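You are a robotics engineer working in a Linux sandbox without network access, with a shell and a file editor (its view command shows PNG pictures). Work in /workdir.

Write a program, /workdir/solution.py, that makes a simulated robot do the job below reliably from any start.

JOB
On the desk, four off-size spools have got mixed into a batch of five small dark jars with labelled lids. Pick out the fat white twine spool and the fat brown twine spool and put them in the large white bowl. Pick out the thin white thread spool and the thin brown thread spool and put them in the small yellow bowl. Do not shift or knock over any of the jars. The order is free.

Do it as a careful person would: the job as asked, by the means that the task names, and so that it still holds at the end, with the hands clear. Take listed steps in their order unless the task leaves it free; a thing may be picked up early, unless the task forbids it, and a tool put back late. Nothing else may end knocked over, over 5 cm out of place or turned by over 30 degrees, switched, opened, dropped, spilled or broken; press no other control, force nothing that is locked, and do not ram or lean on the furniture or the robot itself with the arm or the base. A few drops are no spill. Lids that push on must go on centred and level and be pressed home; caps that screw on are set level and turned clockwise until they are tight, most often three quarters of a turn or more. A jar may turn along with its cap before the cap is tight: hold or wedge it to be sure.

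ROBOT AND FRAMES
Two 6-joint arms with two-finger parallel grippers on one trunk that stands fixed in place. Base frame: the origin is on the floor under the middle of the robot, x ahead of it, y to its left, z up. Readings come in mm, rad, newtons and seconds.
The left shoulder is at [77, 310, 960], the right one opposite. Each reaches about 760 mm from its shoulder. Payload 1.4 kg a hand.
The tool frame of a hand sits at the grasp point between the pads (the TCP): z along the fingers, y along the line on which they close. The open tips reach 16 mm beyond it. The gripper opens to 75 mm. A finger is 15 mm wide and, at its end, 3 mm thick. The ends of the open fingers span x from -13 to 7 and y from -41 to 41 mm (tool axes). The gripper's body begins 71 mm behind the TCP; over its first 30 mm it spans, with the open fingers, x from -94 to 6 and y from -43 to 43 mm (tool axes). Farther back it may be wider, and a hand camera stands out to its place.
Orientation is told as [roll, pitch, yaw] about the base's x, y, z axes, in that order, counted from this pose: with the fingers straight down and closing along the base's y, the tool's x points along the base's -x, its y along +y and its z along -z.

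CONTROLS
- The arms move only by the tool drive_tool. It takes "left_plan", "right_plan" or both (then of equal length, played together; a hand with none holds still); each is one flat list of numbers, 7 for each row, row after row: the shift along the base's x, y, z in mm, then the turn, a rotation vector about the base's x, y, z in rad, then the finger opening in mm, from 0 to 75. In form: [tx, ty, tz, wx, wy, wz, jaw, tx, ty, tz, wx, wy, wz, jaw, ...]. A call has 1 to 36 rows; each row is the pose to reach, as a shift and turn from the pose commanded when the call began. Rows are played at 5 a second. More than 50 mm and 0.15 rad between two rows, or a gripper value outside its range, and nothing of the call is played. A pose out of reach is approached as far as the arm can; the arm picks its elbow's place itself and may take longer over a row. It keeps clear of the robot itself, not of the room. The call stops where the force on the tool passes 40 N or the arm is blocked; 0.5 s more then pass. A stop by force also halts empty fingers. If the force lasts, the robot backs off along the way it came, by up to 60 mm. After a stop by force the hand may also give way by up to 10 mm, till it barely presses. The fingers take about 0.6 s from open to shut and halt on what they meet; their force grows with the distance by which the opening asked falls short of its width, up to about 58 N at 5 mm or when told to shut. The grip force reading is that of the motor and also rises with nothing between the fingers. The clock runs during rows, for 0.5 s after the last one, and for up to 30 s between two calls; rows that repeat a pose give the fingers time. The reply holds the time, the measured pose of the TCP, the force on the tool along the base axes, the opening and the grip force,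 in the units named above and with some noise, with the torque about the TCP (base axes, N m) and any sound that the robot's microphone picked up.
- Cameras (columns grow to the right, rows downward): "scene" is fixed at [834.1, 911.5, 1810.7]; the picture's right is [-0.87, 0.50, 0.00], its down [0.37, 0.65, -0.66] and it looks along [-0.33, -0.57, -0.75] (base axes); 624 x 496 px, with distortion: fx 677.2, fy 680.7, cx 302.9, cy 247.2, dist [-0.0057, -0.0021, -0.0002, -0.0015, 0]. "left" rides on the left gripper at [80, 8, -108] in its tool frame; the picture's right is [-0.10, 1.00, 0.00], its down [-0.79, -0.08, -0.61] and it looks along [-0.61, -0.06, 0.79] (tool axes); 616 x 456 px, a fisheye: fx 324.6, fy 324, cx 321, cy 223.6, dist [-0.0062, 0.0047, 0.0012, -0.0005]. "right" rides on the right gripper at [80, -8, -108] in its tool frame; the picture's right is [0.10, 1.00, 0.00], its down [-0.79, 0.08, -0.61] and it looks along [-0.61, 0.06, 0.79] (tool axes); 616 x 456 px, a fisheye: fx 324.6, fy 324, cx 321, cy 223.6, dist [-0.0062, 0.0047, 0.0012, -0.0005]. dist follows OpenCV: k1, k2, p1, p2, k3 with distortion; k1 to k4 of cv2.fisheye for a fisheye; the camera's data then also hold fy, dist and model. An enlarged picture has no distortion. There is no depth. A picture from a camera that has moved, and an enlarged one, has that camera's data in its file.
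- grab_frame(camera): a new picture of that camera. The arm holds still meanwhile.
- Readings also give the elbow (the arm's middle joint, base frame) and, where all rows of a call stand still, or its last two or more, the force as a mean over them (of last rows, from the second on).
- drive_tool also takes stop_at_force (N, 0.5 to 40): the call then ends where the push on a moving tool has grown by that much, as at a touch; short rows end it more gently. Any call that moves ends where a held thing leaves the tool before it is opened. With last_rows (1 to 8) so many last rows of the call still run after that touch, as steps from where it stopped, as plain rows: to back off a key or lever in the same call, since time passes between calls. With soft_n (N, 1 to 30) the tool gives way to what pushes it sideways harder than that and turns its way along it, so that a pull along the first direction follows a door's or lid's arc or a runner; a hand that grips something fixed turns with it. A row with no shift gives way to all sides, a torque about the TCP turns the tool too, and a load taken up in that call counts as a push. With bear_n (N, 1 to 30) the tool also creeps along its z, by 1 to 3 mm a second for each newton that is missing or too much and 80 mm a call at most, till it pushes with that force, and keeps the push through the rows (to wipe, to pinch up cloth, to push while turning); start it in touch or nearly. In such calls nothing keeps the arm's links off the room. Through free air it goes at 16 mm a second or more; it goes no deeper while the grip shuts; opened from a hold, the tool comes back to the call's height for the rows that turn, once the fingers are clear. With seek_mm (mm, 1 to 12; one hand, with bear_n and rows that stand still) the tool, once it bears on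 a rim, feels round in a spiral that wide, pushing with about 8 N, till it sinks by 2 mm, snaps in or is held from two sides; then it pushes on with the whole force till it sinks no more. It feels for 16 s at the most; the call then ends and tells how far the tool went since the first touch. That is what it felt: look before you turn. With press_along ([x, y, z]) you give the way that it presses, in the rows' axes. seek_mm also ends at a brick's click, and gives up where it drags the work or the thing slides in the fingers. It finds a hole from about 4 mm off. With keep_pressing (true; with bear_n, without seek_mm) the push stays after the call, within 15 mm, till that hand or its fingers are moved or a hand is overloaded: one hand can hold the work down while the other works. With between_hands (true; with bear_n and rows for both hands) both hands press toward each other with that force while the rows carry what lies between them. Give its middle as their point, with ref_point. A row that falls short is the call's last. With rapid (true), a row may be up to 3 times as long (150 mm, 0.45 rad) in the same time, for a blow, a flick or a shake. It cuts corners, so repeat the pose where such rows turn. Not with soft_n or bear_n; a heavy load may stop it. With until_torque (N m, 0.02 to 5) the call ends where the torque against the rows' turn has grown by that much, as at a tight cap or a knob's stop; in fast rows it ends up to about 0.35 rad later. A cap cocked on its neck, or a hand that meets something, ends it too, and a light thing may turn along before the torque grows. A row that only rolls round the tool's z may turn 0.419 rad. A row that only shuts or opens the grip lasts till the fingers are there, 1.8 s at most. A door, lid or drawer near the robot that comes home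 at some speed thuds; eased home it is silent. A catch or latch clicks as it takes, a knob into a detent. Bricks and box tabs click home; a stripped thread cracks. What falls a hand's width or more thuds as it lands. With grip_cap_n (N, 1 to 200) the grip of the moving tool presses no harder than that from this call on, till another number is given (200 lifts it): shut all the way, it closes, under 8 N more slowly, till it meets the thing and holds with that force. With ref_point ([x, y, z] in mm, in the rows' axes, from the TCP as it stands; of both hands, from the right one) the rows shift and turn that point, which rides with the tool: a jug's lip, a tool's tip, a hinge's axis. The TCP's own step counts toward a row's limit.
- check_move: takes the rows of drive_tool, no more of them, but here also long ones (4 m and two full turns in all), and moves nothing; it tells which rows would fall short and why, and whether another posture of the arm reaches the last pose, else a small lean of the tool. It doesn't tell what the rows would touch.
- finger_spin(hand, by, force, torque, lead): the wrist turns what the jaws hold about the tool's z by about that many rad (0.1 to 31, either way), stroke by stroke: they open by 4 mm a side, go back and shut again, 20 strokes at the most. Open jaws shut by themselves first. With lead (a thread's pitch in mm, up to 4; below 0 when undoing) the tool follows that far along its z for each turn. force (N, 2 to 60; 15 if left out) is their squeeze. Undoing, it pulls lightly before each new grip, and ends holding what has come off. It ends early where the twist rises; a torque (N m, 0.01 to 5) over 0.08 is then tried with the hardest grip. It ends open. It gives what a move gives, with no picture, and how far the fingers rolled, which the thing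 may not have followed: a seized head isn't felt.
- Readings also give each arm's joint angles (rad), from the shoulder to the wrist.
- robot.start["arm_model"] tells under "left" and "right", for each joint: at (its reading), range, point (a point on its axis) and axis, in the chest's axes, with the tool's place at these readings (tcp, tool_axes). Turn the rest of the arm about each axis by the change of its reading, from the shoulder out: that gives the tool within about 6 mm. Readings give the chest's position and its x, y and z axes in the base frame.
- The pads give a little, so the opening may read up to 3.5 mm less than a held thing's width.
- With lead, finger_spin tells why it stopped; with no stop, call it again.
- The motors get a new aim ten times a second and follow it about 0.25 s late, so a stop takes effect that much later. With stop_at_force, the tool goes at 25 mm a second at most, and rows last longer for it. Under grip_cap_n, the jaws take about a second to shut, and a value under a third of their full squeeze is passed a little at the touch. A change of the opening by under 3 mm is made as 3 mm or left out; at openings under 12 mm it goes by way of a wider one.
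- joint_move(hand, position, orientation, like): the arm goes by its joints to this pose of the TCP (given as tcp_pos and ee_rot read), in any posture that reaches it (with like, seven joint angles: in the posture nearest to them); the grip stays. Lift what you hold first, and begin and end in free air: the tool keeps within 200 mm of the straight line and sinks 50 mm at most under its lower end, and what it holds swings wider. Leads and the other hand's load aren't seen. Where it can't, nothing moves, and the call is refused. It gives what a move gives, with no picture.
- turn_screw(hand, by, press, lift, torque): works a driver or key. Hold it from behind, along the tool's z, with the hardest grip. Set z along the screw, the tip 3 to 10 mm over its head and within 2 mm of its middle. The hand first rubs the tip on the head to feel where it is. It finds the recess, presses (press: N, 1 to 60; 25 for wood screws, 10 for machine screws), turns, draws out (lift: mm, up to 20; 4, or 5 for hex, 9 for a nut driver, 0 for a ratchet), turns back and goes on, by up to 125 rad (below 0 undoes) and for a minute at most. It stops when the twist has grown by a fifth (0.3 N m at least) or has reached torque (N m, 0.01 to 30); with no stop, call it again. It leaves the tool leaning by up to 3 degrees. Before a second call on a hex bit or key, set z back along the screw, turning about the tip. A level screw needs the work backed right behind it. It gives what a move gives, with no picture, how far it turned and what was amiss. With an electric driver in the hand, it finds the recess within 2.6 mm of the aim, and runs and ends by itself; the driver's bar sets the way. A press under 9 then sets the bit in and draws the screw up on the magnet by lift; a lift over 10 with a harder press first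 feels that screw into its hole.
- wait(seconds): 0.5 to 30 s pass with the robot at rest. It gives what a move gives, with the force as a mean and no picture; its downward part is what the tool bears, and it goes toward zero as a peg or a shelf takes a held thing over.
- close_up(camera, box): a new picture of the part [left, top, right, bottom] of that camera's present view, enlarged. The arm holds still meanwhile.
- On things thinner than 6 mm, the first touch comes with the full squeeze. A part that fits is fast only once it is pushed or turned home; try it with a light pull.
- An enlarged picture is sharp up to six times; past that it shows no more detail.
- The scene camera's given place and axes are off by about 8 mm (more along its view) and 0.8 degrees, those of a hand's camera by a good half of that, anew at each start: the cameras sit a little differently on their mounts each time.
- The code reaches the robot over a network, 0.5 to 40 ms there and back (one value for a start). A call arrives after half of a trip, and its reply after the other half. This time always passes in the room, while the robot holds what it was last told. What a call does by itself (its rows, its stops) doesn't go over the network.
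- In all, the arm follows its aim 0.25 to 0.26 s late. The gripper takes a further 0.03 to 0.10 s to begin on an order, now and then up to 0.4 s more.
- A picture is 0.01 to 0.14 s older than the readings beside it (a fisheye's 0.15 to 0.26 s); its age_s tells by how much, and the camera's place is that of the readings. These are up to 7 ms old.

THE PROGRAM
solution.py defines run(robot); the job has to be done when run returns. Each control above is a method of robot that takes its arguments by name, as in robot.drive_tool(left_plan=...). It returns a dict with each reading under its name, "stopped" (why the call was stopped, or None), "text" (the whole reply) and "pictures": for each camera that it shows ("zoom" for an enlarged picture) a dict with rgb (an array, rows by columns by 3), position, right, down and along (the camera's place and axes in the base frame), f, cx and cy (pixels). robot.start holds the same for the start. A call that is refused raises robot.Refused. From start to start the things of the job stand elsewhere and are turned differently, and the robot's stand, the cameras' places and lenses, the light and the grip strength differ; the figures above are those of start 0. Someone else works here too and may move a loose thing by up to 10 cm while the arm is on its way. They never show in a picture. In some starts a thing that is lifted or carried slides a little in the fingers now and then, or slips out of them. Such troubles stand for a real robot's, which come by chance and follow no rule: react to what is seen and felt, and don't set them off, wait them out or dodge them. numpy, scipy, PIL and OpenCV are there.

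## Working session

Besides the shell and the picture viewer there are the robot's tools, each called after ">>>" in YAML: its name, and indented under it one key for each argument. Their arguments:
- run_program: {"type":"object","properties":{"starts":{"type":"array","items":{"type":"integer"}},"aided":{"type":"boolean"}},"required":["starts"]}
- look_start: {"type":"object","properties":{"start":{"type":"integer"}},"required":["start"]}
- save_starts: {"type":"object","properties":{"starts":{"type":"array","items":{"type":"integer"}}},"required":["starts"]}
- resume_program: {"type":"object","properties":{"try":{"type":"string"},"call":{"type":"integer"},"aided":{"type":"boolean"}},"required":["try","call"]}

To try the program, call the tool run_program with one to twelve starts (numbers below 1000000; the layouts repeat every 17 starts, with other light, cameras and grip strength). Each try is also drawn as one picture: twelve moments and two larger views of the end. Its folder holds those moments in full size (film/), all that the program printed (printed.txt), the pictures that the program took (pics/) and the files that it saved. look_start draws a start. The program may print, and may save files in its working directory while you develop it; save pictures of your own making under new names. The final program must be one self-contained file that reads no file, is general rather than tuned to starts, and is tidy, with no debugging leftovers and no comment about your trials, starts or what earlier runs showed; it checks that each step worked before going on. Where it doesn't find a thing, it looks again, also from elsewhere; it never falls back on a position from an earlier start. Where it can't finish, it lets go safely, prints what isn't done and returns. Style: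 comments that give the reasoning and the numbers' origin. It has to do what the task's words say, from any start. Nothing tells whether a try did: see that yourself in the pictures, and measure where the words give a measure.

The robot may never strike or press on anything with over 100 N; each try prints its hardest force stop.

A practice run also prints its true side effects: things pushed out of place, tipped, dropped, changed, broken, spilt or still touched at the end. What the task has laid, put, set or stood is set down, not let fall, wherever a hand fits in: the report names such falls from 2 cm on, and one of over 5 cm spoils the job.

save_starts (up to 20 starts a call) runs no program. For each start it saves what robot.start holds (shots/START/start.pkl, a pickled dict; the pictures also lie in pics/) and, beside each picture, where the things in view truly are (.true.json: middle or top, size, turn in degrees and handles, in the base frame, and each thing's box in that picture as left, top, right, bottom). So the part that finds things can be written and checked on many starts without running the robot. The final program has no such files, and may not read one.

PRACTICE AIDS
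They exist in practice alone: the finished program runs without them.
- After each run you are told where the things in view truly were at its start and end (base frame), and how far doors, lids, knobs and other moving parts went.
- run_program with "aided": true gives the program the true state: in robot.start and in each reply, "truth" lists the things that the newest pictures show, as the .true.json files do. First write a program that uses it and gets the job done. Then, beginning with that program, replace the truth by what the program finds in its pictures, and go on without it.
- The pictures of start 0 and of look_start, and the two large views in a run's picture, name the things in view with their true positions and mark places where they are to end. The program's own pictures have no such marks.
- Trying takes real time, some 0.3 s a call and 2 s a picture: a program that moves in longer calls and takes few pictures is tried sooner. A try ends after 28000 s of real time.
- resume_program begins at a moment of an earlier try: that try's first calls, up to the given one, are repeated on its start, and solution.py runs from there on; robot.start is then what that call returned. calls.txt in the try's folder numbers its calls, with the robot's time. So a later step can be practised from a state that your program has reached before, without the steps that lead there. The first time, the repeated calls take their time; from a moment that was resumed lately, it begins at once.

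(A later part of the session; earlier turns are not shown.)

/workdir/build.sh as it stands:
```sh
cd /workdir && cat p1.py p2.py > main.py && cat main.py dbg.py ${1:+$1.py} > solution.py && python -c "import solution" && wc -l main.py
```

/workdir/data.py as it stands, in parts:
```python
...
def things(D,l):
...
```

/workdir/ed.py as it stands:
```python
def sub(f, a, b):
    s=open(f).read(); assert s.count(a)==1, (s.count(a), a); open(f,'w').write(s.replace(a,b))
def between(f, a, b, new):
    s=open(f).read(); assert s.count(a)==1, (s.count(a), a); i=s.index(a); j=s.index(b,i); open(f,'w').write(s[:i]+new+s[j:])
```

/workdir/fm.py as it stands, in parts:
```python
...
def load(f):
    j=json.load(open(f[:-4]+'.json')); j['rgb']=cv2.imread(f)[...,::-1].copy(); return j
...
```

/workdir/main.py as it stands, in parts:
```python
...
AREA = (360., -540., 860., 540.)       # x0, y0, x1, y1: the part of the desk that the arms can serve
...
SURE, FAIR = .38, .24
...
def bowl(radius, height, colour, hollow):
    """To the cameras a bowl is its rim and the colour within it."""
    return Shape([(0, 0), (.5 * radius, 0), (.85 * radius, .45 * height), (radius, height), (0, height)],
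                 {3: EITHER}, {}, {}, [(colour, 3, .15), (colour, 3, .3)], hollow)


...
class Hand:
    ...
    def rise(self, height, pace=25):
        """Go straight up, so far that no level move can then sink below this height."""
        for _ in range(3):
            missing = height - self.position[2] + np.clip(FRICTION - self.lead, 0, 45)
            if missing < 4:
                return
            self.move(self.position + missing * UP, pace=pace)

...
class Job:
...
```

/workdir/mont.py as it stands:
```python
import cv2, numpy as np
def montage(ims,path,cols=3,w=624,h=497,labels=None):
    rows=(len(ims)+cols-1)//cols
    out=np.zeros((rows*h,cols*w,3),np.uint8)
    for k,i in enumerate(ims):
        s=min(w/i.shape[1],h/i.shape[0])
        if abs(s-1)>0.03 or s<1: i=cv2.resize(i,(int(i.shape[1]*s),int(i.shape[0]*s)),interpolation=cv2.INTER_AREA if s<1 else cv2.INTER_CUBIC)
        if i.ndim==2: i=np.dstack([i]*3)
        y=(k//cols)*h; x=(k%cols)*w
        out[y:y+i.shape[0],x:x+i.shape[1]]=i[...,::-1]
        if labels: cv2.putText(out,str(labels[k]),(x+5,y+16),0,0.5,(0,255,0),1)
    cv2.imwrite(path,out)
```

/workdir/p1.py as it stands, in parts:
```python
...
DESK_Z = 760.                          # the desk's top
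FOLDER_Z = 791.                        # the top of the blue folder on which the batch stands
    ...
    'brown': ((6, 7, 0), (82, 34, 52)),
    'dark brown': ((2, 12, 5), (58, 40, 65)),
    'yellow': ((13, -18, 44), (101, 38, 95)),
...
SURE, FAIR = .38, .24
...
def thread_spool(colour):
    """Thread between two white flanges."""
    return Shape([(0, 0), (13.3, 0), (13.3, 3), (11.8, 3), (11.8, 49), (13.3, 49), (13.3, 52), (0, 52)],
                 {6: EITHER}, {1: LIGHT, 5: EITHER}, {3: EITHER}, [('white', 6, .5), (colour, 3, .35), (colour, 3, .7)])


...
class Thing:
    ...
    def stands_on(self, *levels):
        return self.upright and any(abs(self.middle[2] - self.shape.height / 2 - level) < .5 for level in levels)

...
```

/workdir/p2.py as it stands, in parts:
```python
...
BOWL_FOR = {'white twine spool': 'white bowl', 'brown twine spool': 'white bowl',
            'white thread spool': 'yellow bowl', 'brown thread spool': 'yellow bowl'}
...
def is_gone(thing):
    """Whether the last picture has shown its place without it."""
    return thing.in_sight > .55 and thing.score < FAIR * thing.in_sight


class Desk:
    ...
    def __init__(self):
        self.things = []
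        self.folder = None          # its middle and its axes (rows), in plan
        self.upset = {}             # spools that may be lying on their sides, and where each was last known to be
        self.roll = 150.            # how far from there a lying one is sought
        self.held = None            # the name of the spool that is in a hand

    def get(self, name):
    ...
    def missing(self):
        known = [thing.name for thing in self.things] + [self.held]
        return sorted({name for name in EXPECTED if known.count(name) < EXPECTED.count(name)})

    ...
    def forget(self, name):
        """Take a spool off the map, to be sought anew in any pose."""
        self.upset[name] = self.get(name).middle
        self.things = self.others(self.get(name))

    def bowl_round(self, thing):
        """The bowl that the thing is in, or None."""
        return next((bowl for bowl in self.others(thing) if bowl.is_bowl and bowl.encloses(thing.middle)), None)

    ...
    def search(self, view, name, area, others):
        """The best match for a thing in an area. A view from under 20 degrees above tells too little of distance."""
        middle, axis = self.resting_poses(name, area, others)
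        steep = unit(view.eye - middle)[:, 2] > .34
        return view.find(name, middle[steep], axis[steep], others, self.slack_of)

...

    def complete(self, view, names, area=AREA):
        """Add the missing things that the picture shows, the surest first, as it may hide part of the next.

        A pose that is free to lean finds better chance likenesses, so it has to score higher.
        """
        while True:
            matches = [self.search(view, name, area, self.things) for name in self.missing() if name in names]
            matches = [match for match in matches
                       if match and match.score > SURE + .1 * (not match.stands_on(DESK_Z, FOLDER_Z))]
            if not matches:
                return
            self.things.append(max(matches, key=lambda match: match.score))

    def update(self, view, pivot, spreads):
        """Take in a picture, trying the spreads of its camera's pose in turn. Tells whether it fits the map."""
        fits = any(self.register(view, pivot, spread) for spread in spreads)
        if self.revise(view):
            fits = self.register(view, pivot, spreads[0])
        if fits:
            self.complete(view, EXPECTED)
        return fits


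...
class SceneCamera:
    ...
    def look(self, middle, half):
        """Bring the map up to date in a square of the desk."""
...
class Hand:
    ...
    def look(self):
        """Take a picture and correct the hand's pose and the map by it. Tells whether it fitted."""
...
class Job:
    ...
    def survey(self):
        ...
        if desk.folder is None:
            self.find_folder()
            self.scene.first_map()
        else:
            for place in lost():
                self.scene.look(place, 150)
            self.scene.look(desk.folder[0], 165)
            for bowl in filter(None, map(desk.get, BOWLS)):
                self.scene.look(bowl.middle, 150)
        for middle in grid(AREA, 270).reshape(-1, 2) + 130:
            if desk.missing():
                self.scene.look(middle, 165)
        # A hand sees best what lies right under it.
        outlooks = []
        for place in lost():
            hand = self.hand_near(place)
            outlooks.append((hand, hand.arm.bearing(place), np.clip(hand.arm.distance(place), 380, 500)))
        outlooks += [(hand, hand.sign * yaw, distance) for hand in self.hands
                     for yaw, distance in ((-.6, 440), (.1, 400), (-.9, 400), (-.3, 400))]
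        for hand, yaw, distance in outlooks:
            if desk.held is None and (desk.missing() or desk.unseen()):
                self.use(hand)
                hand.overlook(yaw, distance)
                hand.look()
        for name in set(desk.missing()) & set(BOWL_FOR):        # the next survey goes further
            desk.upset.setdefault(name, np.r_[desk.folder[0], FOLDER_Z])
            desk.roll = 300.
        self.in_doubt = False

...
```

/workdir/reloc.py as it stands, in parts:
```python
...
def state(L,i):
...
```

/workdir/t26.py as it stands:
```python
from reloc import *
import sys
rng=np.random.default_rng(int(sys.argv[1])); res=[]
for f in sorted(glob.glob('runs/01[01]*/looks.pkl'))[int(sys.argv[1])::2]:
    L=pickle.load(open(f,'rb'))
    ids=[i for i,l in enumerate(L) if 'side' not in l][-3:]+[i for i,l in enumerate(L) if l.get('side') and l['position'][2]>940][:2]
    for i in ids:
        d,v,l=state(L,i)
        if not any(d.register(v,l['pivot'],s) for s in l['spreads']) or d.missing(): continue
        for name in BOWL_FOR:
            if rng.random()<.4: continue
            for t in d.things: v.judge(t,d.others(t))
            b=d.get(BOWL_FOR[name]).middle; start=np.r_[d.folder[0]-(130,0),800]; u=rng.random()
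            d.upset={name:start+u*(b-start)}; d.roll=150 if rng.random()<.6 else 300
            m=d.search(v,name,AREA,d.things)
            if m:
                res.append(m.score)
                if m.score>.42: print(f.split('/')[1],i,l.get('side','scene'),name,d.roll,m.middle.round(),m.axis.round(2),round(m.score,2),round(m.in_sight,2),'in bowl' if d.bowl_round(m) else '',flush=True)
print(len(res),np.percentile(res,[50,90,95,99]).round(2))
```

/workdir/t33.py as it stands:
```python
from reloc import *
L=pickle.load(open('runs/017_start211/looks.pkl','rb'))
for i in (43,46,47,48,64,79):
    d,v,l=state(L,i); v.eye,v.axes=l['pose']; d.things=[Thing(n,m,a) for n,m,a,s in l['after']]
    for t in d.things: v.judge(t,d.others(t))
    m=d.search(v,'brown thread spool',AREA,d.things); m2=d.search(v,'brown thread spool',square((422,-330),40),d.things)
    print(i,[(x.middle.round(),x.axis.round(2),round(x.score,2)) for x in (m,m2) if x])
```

```bash
cd /workdir; cat > e5.py <<'E'
from ed import *
sub('p1.py','(13.3, 0), (13.3, 3), (11.8, 3), (11.8, 49), (13.3, 49), (13.3, 52)','(13.3, 0), (13.3, 4), (11.8, 4), (11.8, 48), (13.3, 48), (13.3, 52)')
sub('p1.py',"'dark brown': ((2, 12, 5), (58, 40, 65))","'dark brown': ((2, 12, 5), (58, 45, 65))")
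sub('p2.py','''        self.roll = 150.            # how far from there a lying one is sought
''','''        self.roll = 150.            # how far from there a lying one is sought
        self.caution = .1           # how much higher than a standing one it has to score
''')
sub('p2.py','match.score > SURE + .1 * (not match.stands_on(DESK_Z, FOLDER_Z))','match.score > SURE + self.caution * (not match.stands_on(DESK_Z, FOLDER_Z))')
sub('p2.py','''        for name in set(desk.missing()) & set(BOWL_FOR):        # the next survey goes further
            desk.upset.setdefault(name, np.r_[desk.folder[0], FOLDER_Z])
            desk.roll = 300.
''','''        # The next survey goes further and is less strict; a false find comes to light when the hand draws near.
        for name in set(desk.missing()) & set(BOWL_FOR):
            desk.upset.setdefault(name, np.r_[desk.folder[0], FOLDER_Z])
            desk.roll, desk.caution = 300., desk.caution / 2
''')
E
python e5.py; ./build.sh; (python t26.py 0 > tmp/a.txt 2>&1 & python t26.py 1 > tmp/b.txt 2>&1; wait); cat tmp/a.txt tmp/b.txt; python t33.py
```

```text
1347 main.py
010_start1 63 scene brown thread spool 300 [ 581. -226.  810.] [0.   0.01 1.  ] 0.45 0.54 in bowl
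010_start4 25 right white thread spool 300 [ 574. -294.  796.] [-0.68  0.31  0.67] 0.46 1.0 in bowl
010_start8 60 scene brown thread spool 150 [ 567. -294.  808.] [-0.01 -0.03  1.  ] 0.54 0.81 in bowl
011_start101 51 scene white thread spool 150 [ 548. -263.  812.] [-0.   -0.01  1.  ] 0.6 0.76 in bowl
011_start101 51 scene brown thread spool 150 [ 575. -268.  808.] [-0.01 -0.01  1.  ] 0.58 0.75 in bowl
116 [0.26 0.39 0.41 0.57]
010_start7 25 right brown thread spool 300 [ 555. -367.  793.] [-0.43  0.54  0.72] 0.48 1.0 in bowl
011_start16 22 right white thread spool 150 [ 569. -277.  793.] [-0.51  0.46  0.72] 0.44 1.0 in bowl
011_start16 22 right brown thread spool 300 [ 569. -277.  793.] [-0.51  0.46  0.72] 0.44 1.0 in bowl
93 [0.25 0.37 0.38 0.44]
43 [(array([ 423., -334.,  773.]), array([-0.98,  0.18, -0.01]), np.float64(0.55)), (array([ 423., -334.,  773.]), array([-0.98,  0.18, -0.01]), np.float64(0.55))]
46 [(array([ 423., -334.,  773.]), array([-0.98,  0.17, -0.01]), np.float64(0.56)), (array([ 422., -336.,  770.]), array([ 0.99, -0.15,  0.03]), np.float64(0.57))]
47 [(array([ 423., -334.,  773.]), array([-0.98,  0.17, -0.01]), np.float64(0.55)), (array([ 423., -336.,  770.]), array([ 0.99, -0.14,  0.03]), np.float64(0.56))]
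48 [(array([ 423., -333.,  773.]), array([-0.98,  0.17, -0.01]), np.float64(0.53)), (array([ 423., -334.,  772.]), array([ 0.99, -0.14,  0.03]), np.float64(0.55))]
64 [(array([ 420., -330.,  774.]), array([-0.98,  0.21,  0.01]), np.float64(0.4)), (array([ 420., -330.,  774.]), array([-0.98,  0.21,  0.01]), np.float64(0.4))]
79 [(array([ 421., -329.,  773.]), array([-0.98,  0.19, -0.01]), np.float64(0.54)), (array([ 420., -331.,  771.]), array([ 0.99, -0.16,  0.03]), np.float64(0.56))]
```

```bash
cd /workdir; cat > t36.py <<'E'
from reloc import *
rows=[]
for f in sorted(glob.glob('runs/01[01467]*/looks.pkl')):
    L=pickle.load(open(f,'rb')); out=[]
    for i in [i for i,l in enumerate(L) if 'side' not in l][-2:]:
        d,v,l=state(L,i); d.update(v,l['pivot'],l['spreads'])
        for t in d.things:
            b=d.bowl_round(t)
            if b and np.linalg.norm((b.middle-l['pivot'])[:2])<20: out.append(f'{t.name[:8]} {t.score:.2f}/{t.in_sight:.2f}'+(' GONE' if is_gone(t) else ' low' if t.score<FAIR else ''))
    print(f.split('/')[1],' | '.join(out),flush=True)
E
time python t36.py; python show.py 011_start101 50,51 > /dev/null
```

```text
010_start1 white tw 0.60/0.81 | brown tw 0.55/1.00 | white th 0.63/0.84 | brown th 0.65/0.78
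010_start10 white tw 0.60/1.00 | brown tw 0.65/0.97 | brown th 0.63/0.87 | white th 0.65/0.81
010_start11 white tw 0.62/0.86 | brown tw 0.57/1.00 | brown th 0.56/0.51 | white th 0.53/0.74
010_start2 white tw 0.65/1.00 | brown tw 0.36/0.82 | white th 0.56/0.76 | brown th 0.55/0.53
010_start4 white tw 0.55/0.84 | brown tw 0.61/1.00 | brown th 0.63/0.85 | white th 0.61/0.72
010_start5 white tw 0.59/0.87 | brown tw 0.63/1.00 | brown th 0.66/0.72 | white th 0.64/1.00
010_start6 white tw 0.67/1.00 | brown tw 0.50/0.83 | brown th 0.57/0.79 | white th 0.55/0.59
010_start7 white tw 0.56/0.84 | brown tw 0.55/1.00 | brown th 0.56/0.62 | white th 0.55/0.79
010_start8 white tw 0.65/1.00 | brown tw 0.61/0.84 | brown th 0.58/0.85 | white th 0.54/0.71
010_start9 white tw 0.63/1.00 | brown tw 0.56/0.82 | brown th 0.60/0.99 | white th 0.52/0.63
011_start101 white tw 0.66/1.00 | brown tw 0.60/1.00 | brown th 0.44/0.71 | white th 0.61/0.76
011_start102 white tw 0.67/0.83 | brown tw 0.62/1.00 | brown th 0.69/0.82 | white th 0.67/0.75
011_start103 white tw 0.72/1.00 | brown tw 0.62/0.84 | white th 0.47/1.00 | brown th 0.41/0.71
011_start104 white tw 0.65/1.00 | brown tw 0.53/0.83 | white th 0.58/0.87 | brown th 0.63/0.72
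011_start105 white tw 0.66/1.00 | brown tw 0.57/0.83 | brown th 0.67/0.84 | white th 0.67/0.84
011_start14 white tw 0.63/1.00 | brown tw 0.64/1.00 | brown th 0.49/1.00 | white th 0.57/0.72
011_start15 white tw 0.67/0.87 | brown tw 0.62/1.00 | brown th 0.55/0.68 | white th 0.63/0.87
011_start16 white tw 0.69/1.00 | brown tw 0.59/0.82 | brown th 0.64/0.90 | white th 0.30/0.81
014_start114 white tw 0.67/1.00 | brown tw 0.59/0.84 | brown th 0.75/1.00 | white th 0.67/0.97
014_start115 white tw 0.63/0.83 | brown tw 0.64/1.00 | brown th 0.35/0.56 | white th 0.46/0.84
014_start117 white tw 0.64/1.00 | brown tw 0.49/0.87 | brown th 0.68/1.00 | white th 0.64/0.88
016_start201 white tw 0.72/1.00 | brown tw 0.38/0.48 | brown th 0.62/0.74 | white th 0.69/0.79
016_start203 brown tw 0.64/1.00 | brown th 0.63/0.75 | white th 0.43/0.85
016_start205 white tw 0.70/1.00 | brown tw 0.57/0.81 | white th 0.69/0.82 | brown th 0.66/0.84
016_start206 white tw 0.60/1.00 | brown tw 0.54/0.90 | brown th 0.41/0.76 | white th 0.55/0.56
016_start207 white tw 0.67/1.00 | brown tw 0.45/0.99 | brown th 0.55/0.53 | white th 0.53/0.74
016_start208 white tw 0.68/1.00 | brown tw 0.55/0.87 | brown th 0.66/0.84 | white th 0.57/0.88
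017_start203 brown tw 0.58/1.00 | white tw 0.47/0.83 | brown th 0.38/0.43 | white th 0.57/0.74
017_start209 white tw 0.66/1.00 | brown tw 0.63/0.94 | brown th 0.22/0.54 low | white th 0.34/0.85
017_start210 white tw 0.65/0.81 | brown tw 0.48/1.00 | brown th 0.57/0.54 | white th 0.40/0.79
017_start211 
017_start212 brown tw 0.62/1.00 | white tw 0.56/0.82 | brown th 0.56/1.00 | white th 0.48/0.75
017_start213 white tw 0.62/0.84 | brown tw 0.64/1.00 | white th 0.70/0.85 | brown th 0.44/0.82
real	2m33.266s
user	2m38.712s
sys	0m2.788s
```

View /workdir/tmp/m.png

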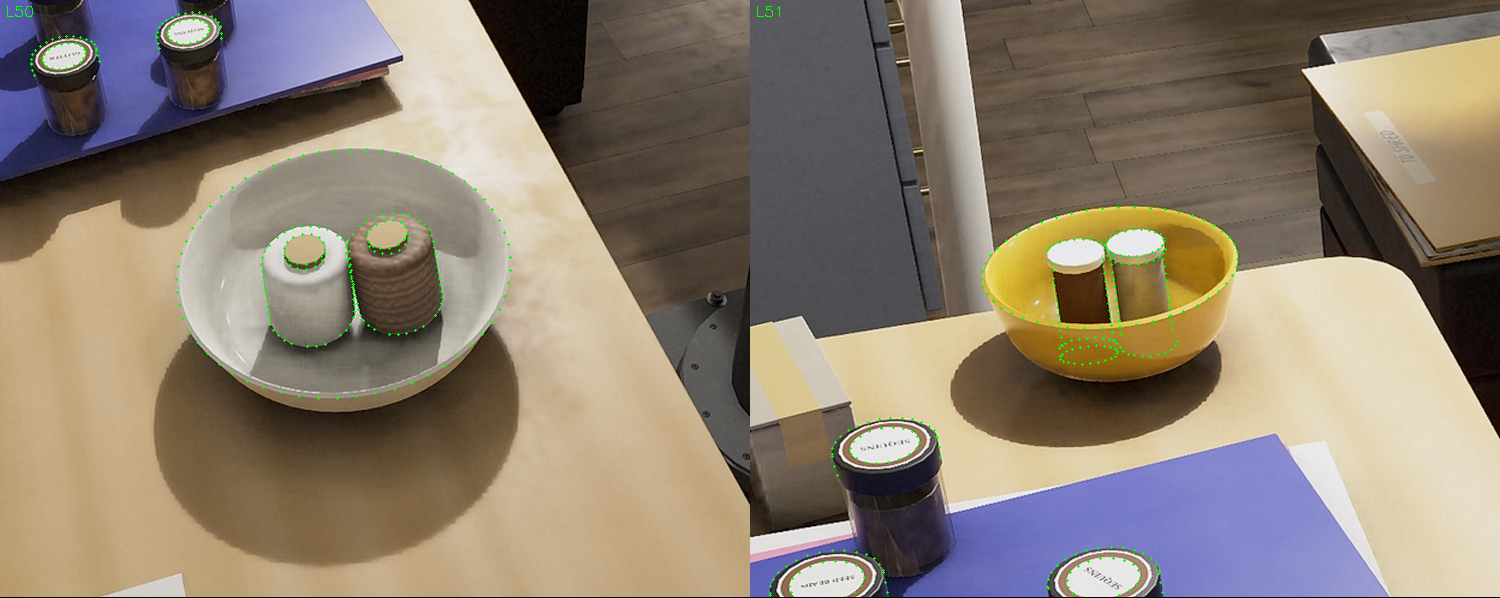

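```bash
cd /workdir; cat > e6.py <<'E'
from ed import *
sub('p2.py','''        self.caution = .1           # how much higher than a standing one it has to score
''','''        self.leniency = 0.          # how much less than usual it may score, after searches in vain
''')
between('p2.py','''    def complete(self, view, names, area=AREA):''','''    def update(self''','''    def bar_for(self, match):
        """The score that a new find must have. A pose that is free to lean finds better chance likenesses.

        A false find on the desk comes to light when a hand draws near, but one in a bowl would pass for done.
        """
        if match.stands_on(DESK_Z, FOLDER_Z):
            return SURE
        return SURE + .1 - (0 if self.bowl_round(match) else self.leniency)

    def complete(self, view, names, area=AREA):
        """Add the missing things that the picture shows, the surest first, as it may hide part of the next."""
        while True:
            matches = [self.search(view, name, area, self.things) for name in self.missing() if name in names]
            matches = [match for match in matches if match and match.score > self.bar_for(match)]
            if not matches:
                return
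            self.things.append(max(matches, key=lambda match: match.score))

''')
sub('p2.py','''        # The next survey goes further and is less strict; a false find comes to light when the hand draws near.
        for name in set(desk.missing()) & set(BOWL_FOR):
            desk.upset.setdefault(name, np.r_[desk.folder[0], FOLDER_Z])
            desk.roll, desk.caution = 300., desk.caution / 2
''','''        for name in set(desk.missing()) & set(BOWL_FOR):        # the next survey goes further and is less strict
            desk.upset.setdefault(name, np.r_[desk.folder[0], FOLDER_Z])
            desk.roll, desk.leniency = 300., min(desk.leniency + .04, .08)
''')
sub('p2.py','''                self.scene.look(bowl.middle, 150)
''','''                self.scene.look(bowl.middle, 150)
                for spool in filter(None, map(desk.get, BOWL_FOR)):
                    if desk.bowl_round(spool) is bowl and is_gone(spool):
                        desk.forget(spool.name)
''')
E
python e6.py; ./build.sh; awk 'length>120{print FILENAME": "FNR": "length}' main.py; cat fm.py | head -30; (python fm.py '010*' > tmp/a.txt 2>&1 & python fm.py '01[147]*' > tmp/b.txt 2>&1; wait); cat tmp/a.txt tmp/b.txt | cut -c1-200
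```

```text
1354 main.py
# first maps from the runs' pictures
from main import *
import glob,json,pickle,sys
def load(f):
    j=json.load(open(f[:-4]+'.json')); j['rgb']=cv2.imread(f)[...,::-1].copy(); return j
def first(run):
    z=[load(f) for f in sorted(glob.glob(f'{run}/pics/*zoom.png'))[:2]]
    d=Desk(); v=View(z[0]); d.find_folder(v); d.complete(v,BOWLS); area=square(d.folder[0],165); v=View(z[1]); d.complete(v,EXPECTED,area)
    return d,v,area
if __name__=='__main__':
  for run in sorted(glob.glob(f'runs/{sys.argv[1]}')):
    d,v,area=first(run)
    print(run[5:],'scale %.2f'%(v.f[0]/np.linalg.norm(np.r_[d.folder[0],820]-v.eye)),' '.join(f'{t.name[:1]+t.name[6:8].strip()}{t.score*100:.0f}'+('' if t.is_bowl or t.stands_on(FOLDER_Z) else '!LOW') for t in d.things),
      [(n,(lambda m:m and (m.middle.round().tolist(),round(float(m.score),2)))(d.search(v,n,area,d.things))) for n in d.missing()])
010_start1 scale 1.55 yb65 wbo55 wtw71 btw63 wth62 bth55 j55 j57 j55 j52 j48 []
010_start10 scale 1.15 yb78 wbo77 j81 j77 wtw69 btw67 bth64 j59 wth53 j48 j48 []
010_start11 scale 1.47 yb66 wbo55 bth67 wth62 wtw58 btw56 j52 j52 j50 j45 j41 []
010_start2 scale 1.21 wbo80 yb75 wtw68 btw64 j61 j59 bth58 wth54 j52 j52 j51 []
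010_start4 scale 1.17 yb75 wbo74 wtw69 btw67 j62 j61 bth54 j51 j49 wth53 j49 []
010_start5 scale 1.51 wbo60 yb58 bth66 wtw64 btw62 wth56 j54 j54 j50 j47 j40 []
010_start6 scale 1.17 yb76 wbo68 j80 wtw72 btw69 j66 j62 bth61 wth58 j57 j47 []
010_start7 scale 1.52 wbo67 yb66 wtw66 btw63 bth64 j59 j55 j53 j52 wth57 j50 []
010_start8 scale 1.09 yb50 wbo42 j70 j65 j63 wtw56 j54 bth48 j48 btw46 wth43 []
010_start9 scale 1.36 yb68 wbo63 j76 j71 wtw70 btw67 j58 bth58 j58 j54 wth51 []
011_start101 scale 1.45 yb75 wbo73 wtw75 j72 j64 wth62 btw61 bth59 j55 j52 j50 []
011_start102 scale 1.63 yb72 wbo72 wtw70 j62 wth58 j55 j53 bth52 btw69 j50 j50 []
011_start103 scale 1.44 yb71 wbo42 bth60 wtw59 wth58 j54 j53 j53 j49 j49 btw44 []
011_start104 scale 1.30 wbo76 yb66 j78 j74 wtw72 j69 j65 j59 btw48 wth47 [('brown thread spool', ([681.0, -99.0, 817.0], 0.17))]
011_start105 scale 1.16 yb81 wbo80 j78 j77 j77 wtw70 btw62 j56 bth55 wth54 j49 []
011_start14 scale 1.18 yb72 wbo57 j80 j79 bth67 btw65 wtw69 j63 j58 wth58 j55 []
011_start15 scale 1.33 wbo82 yb75 wtw77 btw74 j64 bth64 j60 j57 j57 j54 wth51 []
011_start16 scale 1.15 yb81 wbo77 j81 j77 j72 wtw72 btw63 bth59 j59 wth52 j52 []
014_start114 scale 1.22 wbo79 yb63 wtw77 j71 j64 j60 bth55 j55 btw54 j53 [('white thread spool', ([610.0, -179.0, 817.0], 0.36))]
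014_start115 scale 1.35 yb84 wbo83 wtw79 btw72 bth64 wth60 j58 j57 j55 j47 j46 []
014_start117 scale 1.08 wbo83 yb77 wtw70 j65 j65 j59 j55 j54 btw47 bth46 [('white thread spool', ([589.0, -69.0, 817.0], 0.36))]
017_start203 scale 0.70 wbo74 yb74 [('brown thread spool', None), ('brown twine spool', None), ('jar', None), ('white thread spool', None), ('white twine spool', None)]
017_start209 scale 0.63 yb66 wbo48 [('brown thread spool', None), ('brown twine spool', None), ('jar', None), ('white thread spool', None), ('white twine spool', None)]
017_start210 scale 0.67 yb80 wbo46 [('brown thread spool', None), ('brown twine spool', None), ('jar', None), ('white thread spool', None), ('white twine spool', None)]
017_start211 scale 0.64 yb50 wbo49 [('brown thread spool', None), ('brown twine spool', None), ('jar', None), ('white thread spool', None), ('white twine spool', None)]
017_start212 scale 0.58 yb75 wbo73 [('brown thread spool', None), ('brown twine spool', None), ('jar', None), ('white thread spool', None), ('white twine spool', None)]
017_start213 scale 0.67 yb75 wbo73 [('brown thread spool', None), ('brown twine spool', None), ('jar', None), ('white thread spool', None), ('white twine spool', None)]
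```

```bash
cd /workdir
cat > inj2.py <<'E'

# ======================= DEV ONLY: give up while holding =======================
def carry(self, hand, position, axes):
    hand.rise(880, pace=12); hand.look()
    raise RuntimeError('injected')
Job.carry = carry
E
./build.sh inj2
```

```text
1354 main.py
```

>>> run_program:
  starts: [214]
  aided: true

```text
start 214: the program ran to its end; ended at 59 s after 31 calls; force stops 0; side effects: none; picture: runs/018_start214/film.png
truly, at the start (base frame, mm): twine spool middle [501.0, 10.0, 822.0], turned 0.0 degrees; bowl middle [650.0, 213.0, 786.0], turned 43.0 degrees; twine spool middle [508.0, -82.0, 822.0], turned -119.0 degrees; thread spool middle [509.0, -189.0, 817.0], turned 7.0 degrees; glazed bowl middle [481.0, -362.0, 786.0], turned 88.0 degrees; thread spool middle [591.0, -171.0, 817.0], turned -39.0 degrees; sequin jar middle [600.0, -104.0, 816.0], turned -64.0 degrees; sequin jar middle [610.0, 15.0, 816.0], turned 0.0 degrees; pocket folder middle [630.0, -100.0, 776.0], turned -91.0 degrees; sequin jar middle [660.0, -170.0, 816.0], turned 0.0 degrees; pocket folder middle [635.0, -75.0, 788.0], turned -83.0 degrees; pocket folder middle [640.0, -85.0, 782.0], turned -87.0 degrees; pocket folder middle [640.0, -105.0, 770.0], turned -85.0 degrees; pocket folder middle [645.0, -115.0, 764.0], turned -93.0 degrees
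truly, at the end (base frame, mm): twine spool middle [501.0, 12.0, 822.0], turned -1.0 degrees; bowl middle [650.0, 213.0, 786.0], turned 43.0 degrees; twine spool middle [508.0, -82.0, 822.0], turned -119.0 degrees; thread spool middle [509.0, -189.0, 817.0], turned 7.0 degrees; glazed bowl middle [481.0, -362.0, 786.0], turned 88.0 degrees; thread spool middle [591.0, -171.0, 817.0], turned -39.0 degrees; sequin jar middle [600.0, -104.0, 816.0], turned -64.0 degrees; floor lamp power button middle [564.0, -610.0, 985.0], slid to -0.0 (shut 0.0, open 2.0); floor lamp neck middle [548.0, -601.0, 1210.0], turned to -0.0 degrees (shut -100.0, open 0.0)
truly, parts that move: floor lamp power button slides from 0 (shut) to 2 (open) mm: -0 at the start, -0 to -0 on the way, -0 at the end; floor lamp neck turns from -100 (shut) to 0 (open) degrees: -0 at the start, -0 to -0 on the way, -0 at the end
Giving up after RuntimeError('injected').
Not done: the white twine spool is not in the white bowl.
Not done: the brown twine spool is not in the white bowl.
Not done: the white thread spool is not in the yellow bowl.
Not done: the brown thread spool is not in the yellow bowl.
Not sure: the white twine spool has not been seen since it was let go.
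calls 31 looks 6 real 178s cpu 14s {'drive_tool': 149, 'grab_frame': 9, 'close_up': 7}
```

```bash
cd /workdir; ./build.sh; cp main.py solution.py; grep -n "truth\|open(\|pickle\|DEV" solution.py; md5sum solution.py; cp solution.py tmp/final_v1.py
```

```text
1354 main.py
4f7da0d605ea32e248edf3e1945e7af0  solution.py
```

>>> run_program:
  starts: [301,302,303,304,305,306,307,308,309,310]

```text
start 301: the program ran to its end; ended at 426 s after 185 calls; force stops 0; side effects: none; picture: runs/019_start301/film.png
truly, at the start (base frame, mm): twine spool middle [501.0, 10.0, 822.0], turned 0.0 degrees; bowl middle [554.0, 183.0, 786.0], turned -101.0 degrees; twine spool middle [604.0, -67.0, 822.0], turned -108.0 degrees; thread spool middle [512.0, -144.0, 817.0], turned 95.0 degrees; glazed bowl middle [524.0, -359.0, 786.0], turned 81.0 degrees; thread spool middle [597.0, -175.0, 817.0], turned -161.0 degrees; sequin jar middle [747.0, -51.0, 816.0], turned -169.0 degrees; sequin jar middle [610.0, 15.0, 816.0], turned 0.0 degrees; pocket folder middle [630.0, -100.0, 776.0], turned -91.0 degrees; sequin jar middle [660.0, -170.0, 816.0], turned 0.0 degrees; pocket folder middle [635.0, -75.0, 788.0], turned -83.0 degrees; pocket folder middle [640.0, -85.0, 782.0], turned -87.0 degrees; pocket folder middle [640.0, -105.0, 770.0], turned -85.0 degrees; pocket folder middle [645.0, -115.0, 764.0], turned -93.0 degrees; bead jar middle [690.0, -80.0, 816.0], turned 0.0 degrees
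truly, at the end (base frame, mm): twine spool middle [577.0, 179.0, 798.0], turned 15.0 degrees; bowl middle [554.0, 183.0, 786.0], turned -101.0 degrees; twine spool middle [527.0, 186.0, 800.0], turned -59.0 degrees; thread spool middle [537.0, -360.0, 793.0], turned 64.0 degrees; glazed bowl middle [522.0, -359.0, 786.0], turned 81.0 degrees; thread spool middle [506.0, -360.0, 793.0], turned -171.0 degrees; sequin jar middle [747.0, -51.0, 816.0], turned -169.0 degrees; floor lamp neck middle [548.0, -601.0, 1210.0], turned to -0.0 degrees (shut -100.0, open 0.0)
truly, parts that move: floor lamp power button slides from 0 (shut) to 2 (open) mm: -0 at the start, -0 to -0 on the way, -0 at the end; floor lamp neck turns from -100 (shut) to 0 (open) degrees: -0 at the start, -0 to -0 on the way, -0 at the end
Done: all four spools have been seen in their bowls.

start 302: the program ran to its end; ended at 306 s after 149 calls; force stops 0; side effects: none; picture: runs/019_start302/film.png
truly, at the start (base frame, mm): twine spool middle [501.0, 110.0, 822.0], turned 0.0 degrees; bowl middle [604.0, 333.0, 786.0], turned -92.0 degrees; twine spool middle [510.0, 35.0, 822.0], turned 0.0 degrees; thread spool middle [556.0, -62.0, 817.0], turned 122.0 degrees; glazed bowl middle [449.0, -254.0, 786.0], turned -94.0 degrees; thread spool middle [634.0, 46.0, 817.0], turned 160.0 degrees; sequin jar middle [573.0, 24.0, 816.0], turned -17.0 degrees; sequin jar middle [660.0, -70.0, 816.0], turned 0.0 degrees; pocket folder middle [630.0, 0.0, 776.0], turned -91.0 degrees; sequin jar middle [610.0, 115.0, 816.0], turned 0.0 degrees; pocket folder middle [635.0, 25.0, 788.0], turned -83.0 degrees
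truly, at the end (base frame, mm): twine spool middle [624.0, 333.0, 798.0], turned 45.0 degrees; bowl middle [604.0, 333.0, 786.0], turned -92.0 degrees; twine spool middle [573.0, 333.0, 801.0], turned 34.0 degrees; thread spool middle [465.0, -251.0, 793.0], turned 106.0 degrees; glazed bowl middle [449.0, -254.0, 786.0], turned -94.0 degrees; thread spool middle [436.0, -251.0, 793.0], turned 156.0 degrees; sequin jar middle [573.0, 24.0, 816.0], turned -17.0 degrees; floor lamp power button middle [564.0, -510.0, 985.0], slid to -0.0 (shut 0.0, open 2.0); floor lamp neck middle [548.0, -501.0, 1210.0], turned to -0.0 degrees (shut -100.0, open 0.0)
truly, parts that move: floor lamp power button slides from 0 (shut) to 2 (open) mm: -0 at the start, -0 to -0 on the way, -0 at the end; floor lamp neck turns from -100 (shut) to 0 (open) degrees: -0 at the start, -0 to -0 on the way, -0 at the end
Done: all four spools have been seen in their bowls.

start 303: the program ran to its end; ended at 289 s after 145 calls; force stops 0; side effects: none; picture: runs/019_start303/film.png
truly, at the start (base frame, mm): twine spool middle [551.0, 60.0, 822.0], turned 0.0 degrees; bowl middle [517.0, 313.0, 786.0], turned 178.0 degrees; twine spool middle [586.0, -18.0, 822.0], turned -28.0 degrees; thread spool middle [576.0, -144.0, 817.0], turned 10.0 degrees; glazed bowl middle [510.0, -306.0, 786.0], turned -176.0 degrees; thread spool middle [608.0, -86.0, 817.0], turned 97.0 degrees; sequin jar middle [673.0, -22.0, 816.0], turned 116.0 degrees
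truly, at the end (base frame, mm): twine spool middle [538.0, 312.0, 798.0], turned 29.0 degrees; bowl middle [517.0, 313.0, 786.0], turned 178.0 degrees; twine spool middle [489.0, 299.0, 801.0], turned 6.0 degrees; thread spool middle [526.0, -308.0, 793.0], turned -7.0 degrees; glazed bowl middle [510.0, -306.0, 786.0], turned -176.0 degrees; thread spool middle [497.0, -298.0, 793.0], turned 72.0 degrees; sequin jar middle [673.0, -22.0, 816.0], turned 116.0 degrees; floor lamp power button middle [614.0, -560.0, 985.0], slid to -0.0 (shut 0.0, open 2.0); floor lamp neck middle [598.0, -551.0, 1210.0], turned to -0.0 degrees (shut -100.0, open 0.0)
truly, parts that move: floor lamp power button slides from 0 (shut) to 2 (open) mm: -0 at the start, -0 to -0 on the way, -0 at the end; floor lamp neck turns from -100 (shut) to 0 (open) degrees: -0 at the start, -0 to -0 on the way, -0 at the end
Done: all four spools have been seen in their bowls.

start 304: the program ran to its end; ended at 346 s after 161 calls; force stops 0; side effects: none; picture: runs/019_start304/film.png
truly, at the start (base frame, mm): twine spool middle [501.0, 110.0, 822.0], turned 0.0 degrees; bowl middle [529.0, 323.0, 786.0], turned 86.0 degrees; twine spool middle [519.0, 8.0, 822.0], turned 57.0 degrees; thread spool middle [512.0, -84.0, 817.0], turned 88.0 degrees; glazed bowl middle [580.0, -232.0, 786.0], turned -98.0 degrees; thread spool middle [591.0, -62.0, 817.0], turned -113.0 degrees; sequin jar middle [628.0, 10.0, 816.0], turned -8.0 degrees; sequin jar middle [610.0, 115.0, 816.0], turned 0.0 degrees; sequin jar middle [660.0, -70.0, 816.0], turned 0.0 degrees; pocket folder middle [630.0, 0.0, 776.0], turned -91.0 degrees; pocket folder middle [635.0, 25.0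, 788.0], turned -83.0 degrees; pocket folder middle [640.0, 15.0, 782.0], turned -87.0 degrees; pocket folder middle [640.0, -5.0, 770.0], turned -85.0 degrees; pocket folder middle [645.0, -15.0, 764.0], turned -93.0 degrees; glitter jar middle [690.0, 115.0, 816.0], turned 0.0 degrees; bead jar middle [690.0, 20.0, 816.0], turned 0.0 degrees
truly, at the end (base frame, mm): twine spool middle [550.0, 322.0, 798.0], turned 83.0 degrees; bowl middle [529.0, 323.0, 786.0], turned 86.0 degrees; twine spool middle [502.0, 338.0, 801.0], turned 113.0 degrees; thread spool middle [594.0, -232.0, 793.0], turned 73.0 degrees; glazed bowl middle [580.0, -232.0, 786.0], turned -98.0 degrees; thread spool middle [565.0, -226.0, 793.0], turned -145.0 degrees; sequin jar middle [628.0, 10.0, 816.0], turned -8.0 degrees; floor lamp power button middle [564.0, -510.0, 985.0], slid to -0.0 (shut 0.0, open 2.0); floor lamp neck middle [548.0, -501.0, 1210.0], turned to -0.0 degrees (shut -100.0, open 0.0)
truly, parts that move: floor lamp power button slides from 0 (shut) to 2 (open) mm: -0 at the start, -0 to -0 on the way, -0 at the end; floor lamp neck turns from -100 (shut) to 0 (open) degrees: -0 at the start, -0 to -0 on the way, -0 at the end
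Looking again, as the white twine spool or a neighbour has been moved.
Looking again, as the white thread spool is not to be seen where it was let go.
Done: all four spools have been seen in their bowls.

start 305: the program ran to its end; ended at 342 s after 150 calls; force stops 0; side effects: none; picture: runs/019_start305/film.png
truly, at the start (base frame, mm): twine spool middle [501.0, 60.0, 822.0], turned 0.0 degrees; bowl middle [557.0, 266.0, 786.0], turned -64.0 degrees; twine spool middle [519.0, -22.0, 822.0], turned 17.0 degrees; thread spool middle [516.0, -95.0, 817.0], turned -14.0 degrees; glazed bowl middle [543.0, -301.0, 786.0], turned 33.0 degrees; thread spool middle [598.0, -123.0, 817.0], turned 1.0 degrees; sequin jar middle [592.0, 1.0, 816.0], turned -60.0 degrees; sequin jar middle [660.0, -120.0, 816.0], turned 0.0 degrees; pocket folder middle [630.0, -50.0, 776.0], turned -91.0 degrees; pocket folder middle [635.0, -25.0, 788.0], turned -83.0 degrees; pocket folder middle [640.0, -35.0, 782.0], turned -87.0 degrees; pocket folder middle [640.0, -55.0, 770.0], turned -85.0 degrees
truly, at the end (base frame, mm): twine spool middle [578.0, 268.0, 798.0], turned 21.0 degrees; bowl middle [557.0, 266.0, 786.0], turned -64.0 degrees; twine spool middle [532.0, 244.0, 801.0], turned 56.0 degrees; thread spool middle [556.0, -304.0, 793.0], turned -37.0 degrees; glazed bowl middle [543.0, -301.0, 786.0], turned 33.0 degrees; thread spool middle [530.0, -297.0, 793.0], turned -31.0 degrees; sequin jar middle [592.0, 1.0, 816.0], turned -60.0 degrees; floor lamp neck middle [548.0, -551.0, 1210.0], turned to -0.0 degrees (shut -100.0, open 0.0)
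truly, parts that move: floor lamp power button slides from 0 (shut) to 2 (open) mm: -0 at the start, -0 to -0 on the way, -0 at the end; floor lamp neck turns from -100 (shut) to 0 (open) degrees: -0 at the start, -0 to -0 on the way, -0 at the end
Done: all four spools have been seen in their bowls.

start 306: the program ran to its end; ended at 310 s after 146 calls; force stops 0; side effects: none; picture: runs/019_start306/film.png
truly, at the start (base frame, mm): twine spool middle [501.0, 60.0, 822.0], turned 0.0 degrees; bowl middle [638.0, 266.0, 786.0], turned 82.0 degrees; twine spool middle [533.0, -53.0, 822.0], turned 66.0 degrees; thread spool middle [518.0, 8.0, 817.0], turned -171.0 degrees; glazed bowl middle [549.0, -277.0, 786.0], turned -100.0 degrees; thread spool middle [593.0, -109.0, 817.0], turned -175.0 degrees; sequin jar middle [619.0, -41.0, 816.0], turned -161.0 degrees; sequin jar middle [660.0, -120.0, 816.0], turned 0.0 degrees; pocket folder middle [630.0, -50.0, 776.0], turned -91.0 degrees; pocket folder middle [635.0, -25.0, 788.0], turned -83.0 degrees; sequin jar middle [610.0, 65.0, 816.0], turned 0.0 degrees; pocket folder middle [640.0, -35.0, 782.0], turned -87.0 degrees; pocket folder middle [640.0, -55.0, 770.0], turned -85.0 degrees; pocket folder middle [645.0, -65.0, 764.0], turned -93.0 degrees; bead jar middle [690.0, -30.0, 816.0], turned 0.0 degrees
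truly, at the end (base frame, mm): twine spool middle [656.0, 266.0, 798.0], turned 24.0 degrees; bowl middle [638.0, 266.0, 786.0], turned 82.0 degrees; twine spool middle [607.0, 275.0, 801.0], turned 105.0 degrees; thread spool middle [561.0, -282.0, 793.0], turned 159.0 degrees; glazed bowl middle [549.0, -277.0, 786.0], turned -100.0 degrees; thread spool middle [537.0, -269.0, 793.0], turned 131.0 degrees; sequin jar middle [619.0, -41.0, 816.0], turned -161.0 degrees; floor lamp neck middle [548.0, -551.0, 1210.0], turned to -0.0 degrees (shut -100.0, open 0.0)
truly, parts that move: floor lamp power button slides from 0 (shut) to 2 (open) mm: -0 at the start, -0 to -0 on the way, -0 at the end; floor lamp neck turns from -100 (shut) to 0 (open) degrees: -0 at the start, -0 to -0 on the way, -0 at the end
Done: all four spools have been seen in their bowls.

start 307: the program ran to its end; ended at 363 s after 157 calls; force stops 0; side effects: none; picture: runs/019_start307/film.png
truly, at the start (base frame, mm): twine spool middle [501.0, 60.0, 822.0], turned 0.0 degrees; bowl middle [516.0, 282.0, 786.0], turned -169.0 degrees; twine spool middle [510.0, -15.0, 822.0], turned 0.0 degrees; thread spool middle [600.0, -88.0, 817.0], turned -82.0 degrees; glazed bowl middle [571.0, -270.0, 786.0], turned -87.0 degrees; thread spool middle [550.0, -75.0, 817.0], turned -179.0 degrees; sequin jar middle [619.0, -8.0, 816.0], turned -131.0 degrees; sequin jar middle [610.0, 65.0, 816.0], turned 0.0 degrees; pocket folder middle [630.0, -50.0, 776.0], turned -91.0 degrees; pocket folder middle [635.0, -25.0, 788.0], turned -83.0 degrees; sequin jar middle [660.0, -120.0, 816.0], turned 0.0 degrees; pocket folder middle [640.0, -35.0, 782.0], turned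 -87.0 degrees; pocket folder middle [640.0, -55.0, 770.0], turned -85.0 degrees
truly, at the end (base frame, mm): twine spool middle [538.0, 282.0, 798.0], turned 38.0 degrees; bowl middle [516.0, 282.0, 786.0], turned -169.0 degrees; twine spool middle [490.0, 268.0, 801.0], turned 5.0 degrees; thread spool middle [558.0, -269.0, 793.0], turned -110.0 degrees; glazed bowl middle [571.0, -270.0, 786.0], turned -87.0 degrees; thread spool middle [586.0, -272.0, 793.0], turned 162.0 degrees; sequin jar middle [619.0, -8.0, 816.0], turned -131.0 degrees; floor lamp neck middle [548.0, -551.0, 1210.0], turned to -0.0 degrees (shut -100.0, open 0.0)
truly, parts that move: floor lamp power button slides from 0 (shut) to 2 (open) mm: -0 at the start, -0 to -0 on the way, -0 at the end; floor lamp neck turns from -100 (shut) to 0 (open) degrees: -0 at the start, -0 to -0 on the way, -0 at the end
Looking again, as the brown twine spool or a neighbour has been moved.
Done: all four spools have been seen in their bowls.

start 308: the program ran to its end; ended at 315 s after 148 calls; force stops 0; side effects: none; picture: runs/019_start308/film.png
truly, at the start (base frame, mm): twine spool middle [501.0, 10.0, 822.0], turned 0.0 degrees; bowl middle [476.0, 253.0, 786.0], turned 88.0 degrees; twine spool middle [522.0, -66.0, 822.0], turned -85.0 degrees; thread spool middle [590.0, -158.0, 817.0], turned 143.0 degrees; glazed bowl middle [540.0, -321.0, 786.0], turned 4.0 degrees; thread spool middle [523.0, -123.0, 817.0], turned 148.0 degrees; sequin jar middle [611.0, -52.0, 816.0], turned -121.0 degrees; sequin jar middle [610.0, 15.0, 816.0], turned 0.0 degrees; pocket folder middle [630.0, -100.0, 776.0], turned -91.0 degrees; sequin jar middle [660.0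, -170.0, 816.0], turned 0.0 degrees; pocket folder middle [635.0, -75.0, 788.0], turned -83.0 degrees; pocket folder middle [640.0, -85.0, 782.0], turned -87.0 degrees; pocket folder middle [640.0, -105.0, 770.0], turned -85.0 degrees; pocket folder middle [645.0, -115.0, 764.0], turned -93.0 degrees
truly, at the end (base frame, mm): twine spool middle [494.0, 251.0, 798.0], turned 23.0 degrees; bowl middle [476.0, 253.0, 786.0], turned 88.0 degrees; twine spool middle [444.0, 259.0, 801.0], turned -37.0 degrees; thread spool middle [525.0, -314.0, 793.0], turned 124.0 degrees; glazed bowl middle [540.0, -320.0, 786.0], turned 5.0 degrees; thread spool middle [550.0, -322.0, 793.0], turned 122.0 degrees; sequin jar middle [611.0, -52.0, 816.0], turned -121.0 degrees; floor lamp neck middle [548.0, -601.0, 1210.0], turned to -0.0 degrees (shut -100.0, open 0.0)
truly, parts that move: floor lamp power button slides from 0 (shut) to 2 (open) mm: -0 at the start, -0 to -0 on the way, -0 at the end; floor lamp neck turns from -100 (shut) to 0 (open) degrees: -0 at the start, -0 to -0 on the way, -0 at the end
Done: all four spools have been seen in their bowls.

start 309: the program ran to its end; ended at 459 s after 185 calls; force stops 0; side effects: none; picture: runs/019_start309/film.png
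truly, at the start (base frame, mm): twine spool middle [501.0, 10.0, 822.0], turned 0.0 degrees; bowl middle [542.0, 254.0, 786.0], turned -119.0 degrees; twine spool middle [502.0, -56.0, 822.0], turned 14.0 degrees; thread spool middle [511.0, -125.0, 817.0], turned 16.0 degrees; glazed bowl middle [530.0, -328.0, 786.0], turned 108.0 degrees; thread spool middle [585.0, -156.0, 817.0], turned 131.0 degrees; sequin jar middle [749.0, -53.0, 816.0], turned 5.0 degrees; sequin jar middle [610.0, 15.0, 816.0], turned 0.0 degrees; sequin jar middle [660.0, -170.0, 816.0], turned 0.0 degrees; pocket folder middle [630.0, -100.0, 776.0], turned -91.0 degrees; pocket folder middle [635.0, -75.0, 788.0], turned -83.0 degrees; pocket folder middle [640.0, -85.0, 782.0], turned -87.0 degrees; pocket folder middle [640.0, -105.0, 770.0], turned -85.0 degrees; pocket folder middle [645.0, -115.0, 764.0], turned -93.0 degrees
truly, at the end (base frame, mm): twine spool middle [564.0, 256.0, 798.0], turned 52.0 degrees; bowl middle [542.0, 254.0, 786.0], turned -119.0 degrees; twine spool middle [503.0, 249.0, 796.0], turned 70.0 degrees; thread spool middle [542.0, -330.0, 793.0], turned -11.0 degrees; glazed bowl middle [530.0, -328.0, 786.0], turned 107.0 degrees; thread spool middle [516.0, -326.0, 793.0], turned 104.0 degrees; sequin jar middle [749.0, -53.0, 816.0], turned 5.0 degrees; floor lamp neck middle [548.0, -601.0, 1210.0], turned to -0.0 degrees (shut -100.0, open 0.0)
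truly, parts that move: floor lamp power button slides from 0 (shut) to 2 (open) mm: -0 at the start, -0 to -0 on the way, -0 at the end; floor lamp neck turns from -100 (shut) to 0 (open) degrees: -0 at the start, -0 to -0 on the way, -0 at the end
Looking again, as the brown twine spool or a neighbour has been moved.
Looking again, as the brown twine spool has slipped out of the fingers.
Done: all four spools have been seen in their bowls.

start 310: the program ran to its end; ended at 343 s after 163 calls; force stops 0; side effects: none; picture: runs/019_start310/film.png
truly, at the start (base frame, mm): twine spool middle [551.0, 60.0, 822.0], turned 0.0 degrees; bowl middle [543.0, 350.0, 786.0], turned -81.0 degrees; twine spool middle [570.0, -39.0, 822.0], turned -130.0 degrees; thread spool middle [558.0, -102.0, 817.0], turned 5.0 degrees; glazed bowl middle [552.0, -281.0, 786.0], turned -100.0 degrees; thread spool middle [633.0, -124.0, 817.0], turned -82.0 degrees; sequin jar middle [645.0, -58.0, 816.0], turned 107.0 degrees; sequin jar middle [660.0, 65.0, 816.0], turned 0.0 degrees
truly, at the end (base frame, mm): twine spool middle [563.0, 350.0, 798.0], turned 70.0 degrees; bowl middle [543.0, 350.0, 786.0], turned -81.0 degrees; twine spool middle [512.0, 339.0, 801.0], turned -71.0 degrees; thread spool middle [568.0, -281.0, 793.0], turned -22.0 degrees; glazed bowl middle [552.0, -281.0, 786.0], turned -100.0 degrees; thread spool middle [540.0, -288.0, 793.0], turned -107.0 degrees; sequin jar middle [645.0, -58.0, 816.0], turned 107.0 degrees; floor lamp neck middle [598.0, -551.0, 1210.0], turned to -0.0 degrees (shut -100.0, open 0.0)
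truly, parts that move: floor lamp power button slides from 0 (shut) to 2 (open) mm: -0 at the start, -0 to -0 on the way, -0 at the end; floor lamp neck turns from -100 (shut) to 0 (open) degrees: -0 at the start, -0 to -0 on the way, -0 at the end
Looking again, as the white twine spool or a neighbour has been moved.
Looking again, as the brown twine spool is not to be seen where it was let go.
Done: all four spools have been seen in their bowls.
```

```bash
cd /workdir; ls runs/019_start301 runs/019_start301/film; python - <<'E'
import cv2,glob,numpy as np
from mont import montage
ims=[];lab=[]
for r in sorted(glob.glob('runs/019_*')):
    f=cv2.imread(r+'/film.png')[...,::-1]; print(f.shape) if not ims else 0
    ims.append(f); lab.append(r[-3:])
E
```

```text
runs/019_start301:
calls.txt
film
film.png
pics
printed.txt
solution.py

runs/019_start301/film:
00_0s.png
01_22s.png
02_48s.png
03_66s.png
04_93s.png
05_119s.png
06_159s.png
07_191s.png
08_242s.png
09_294s.png
10_375s.png
11_426s.png
(1000, 1280, 3)
```

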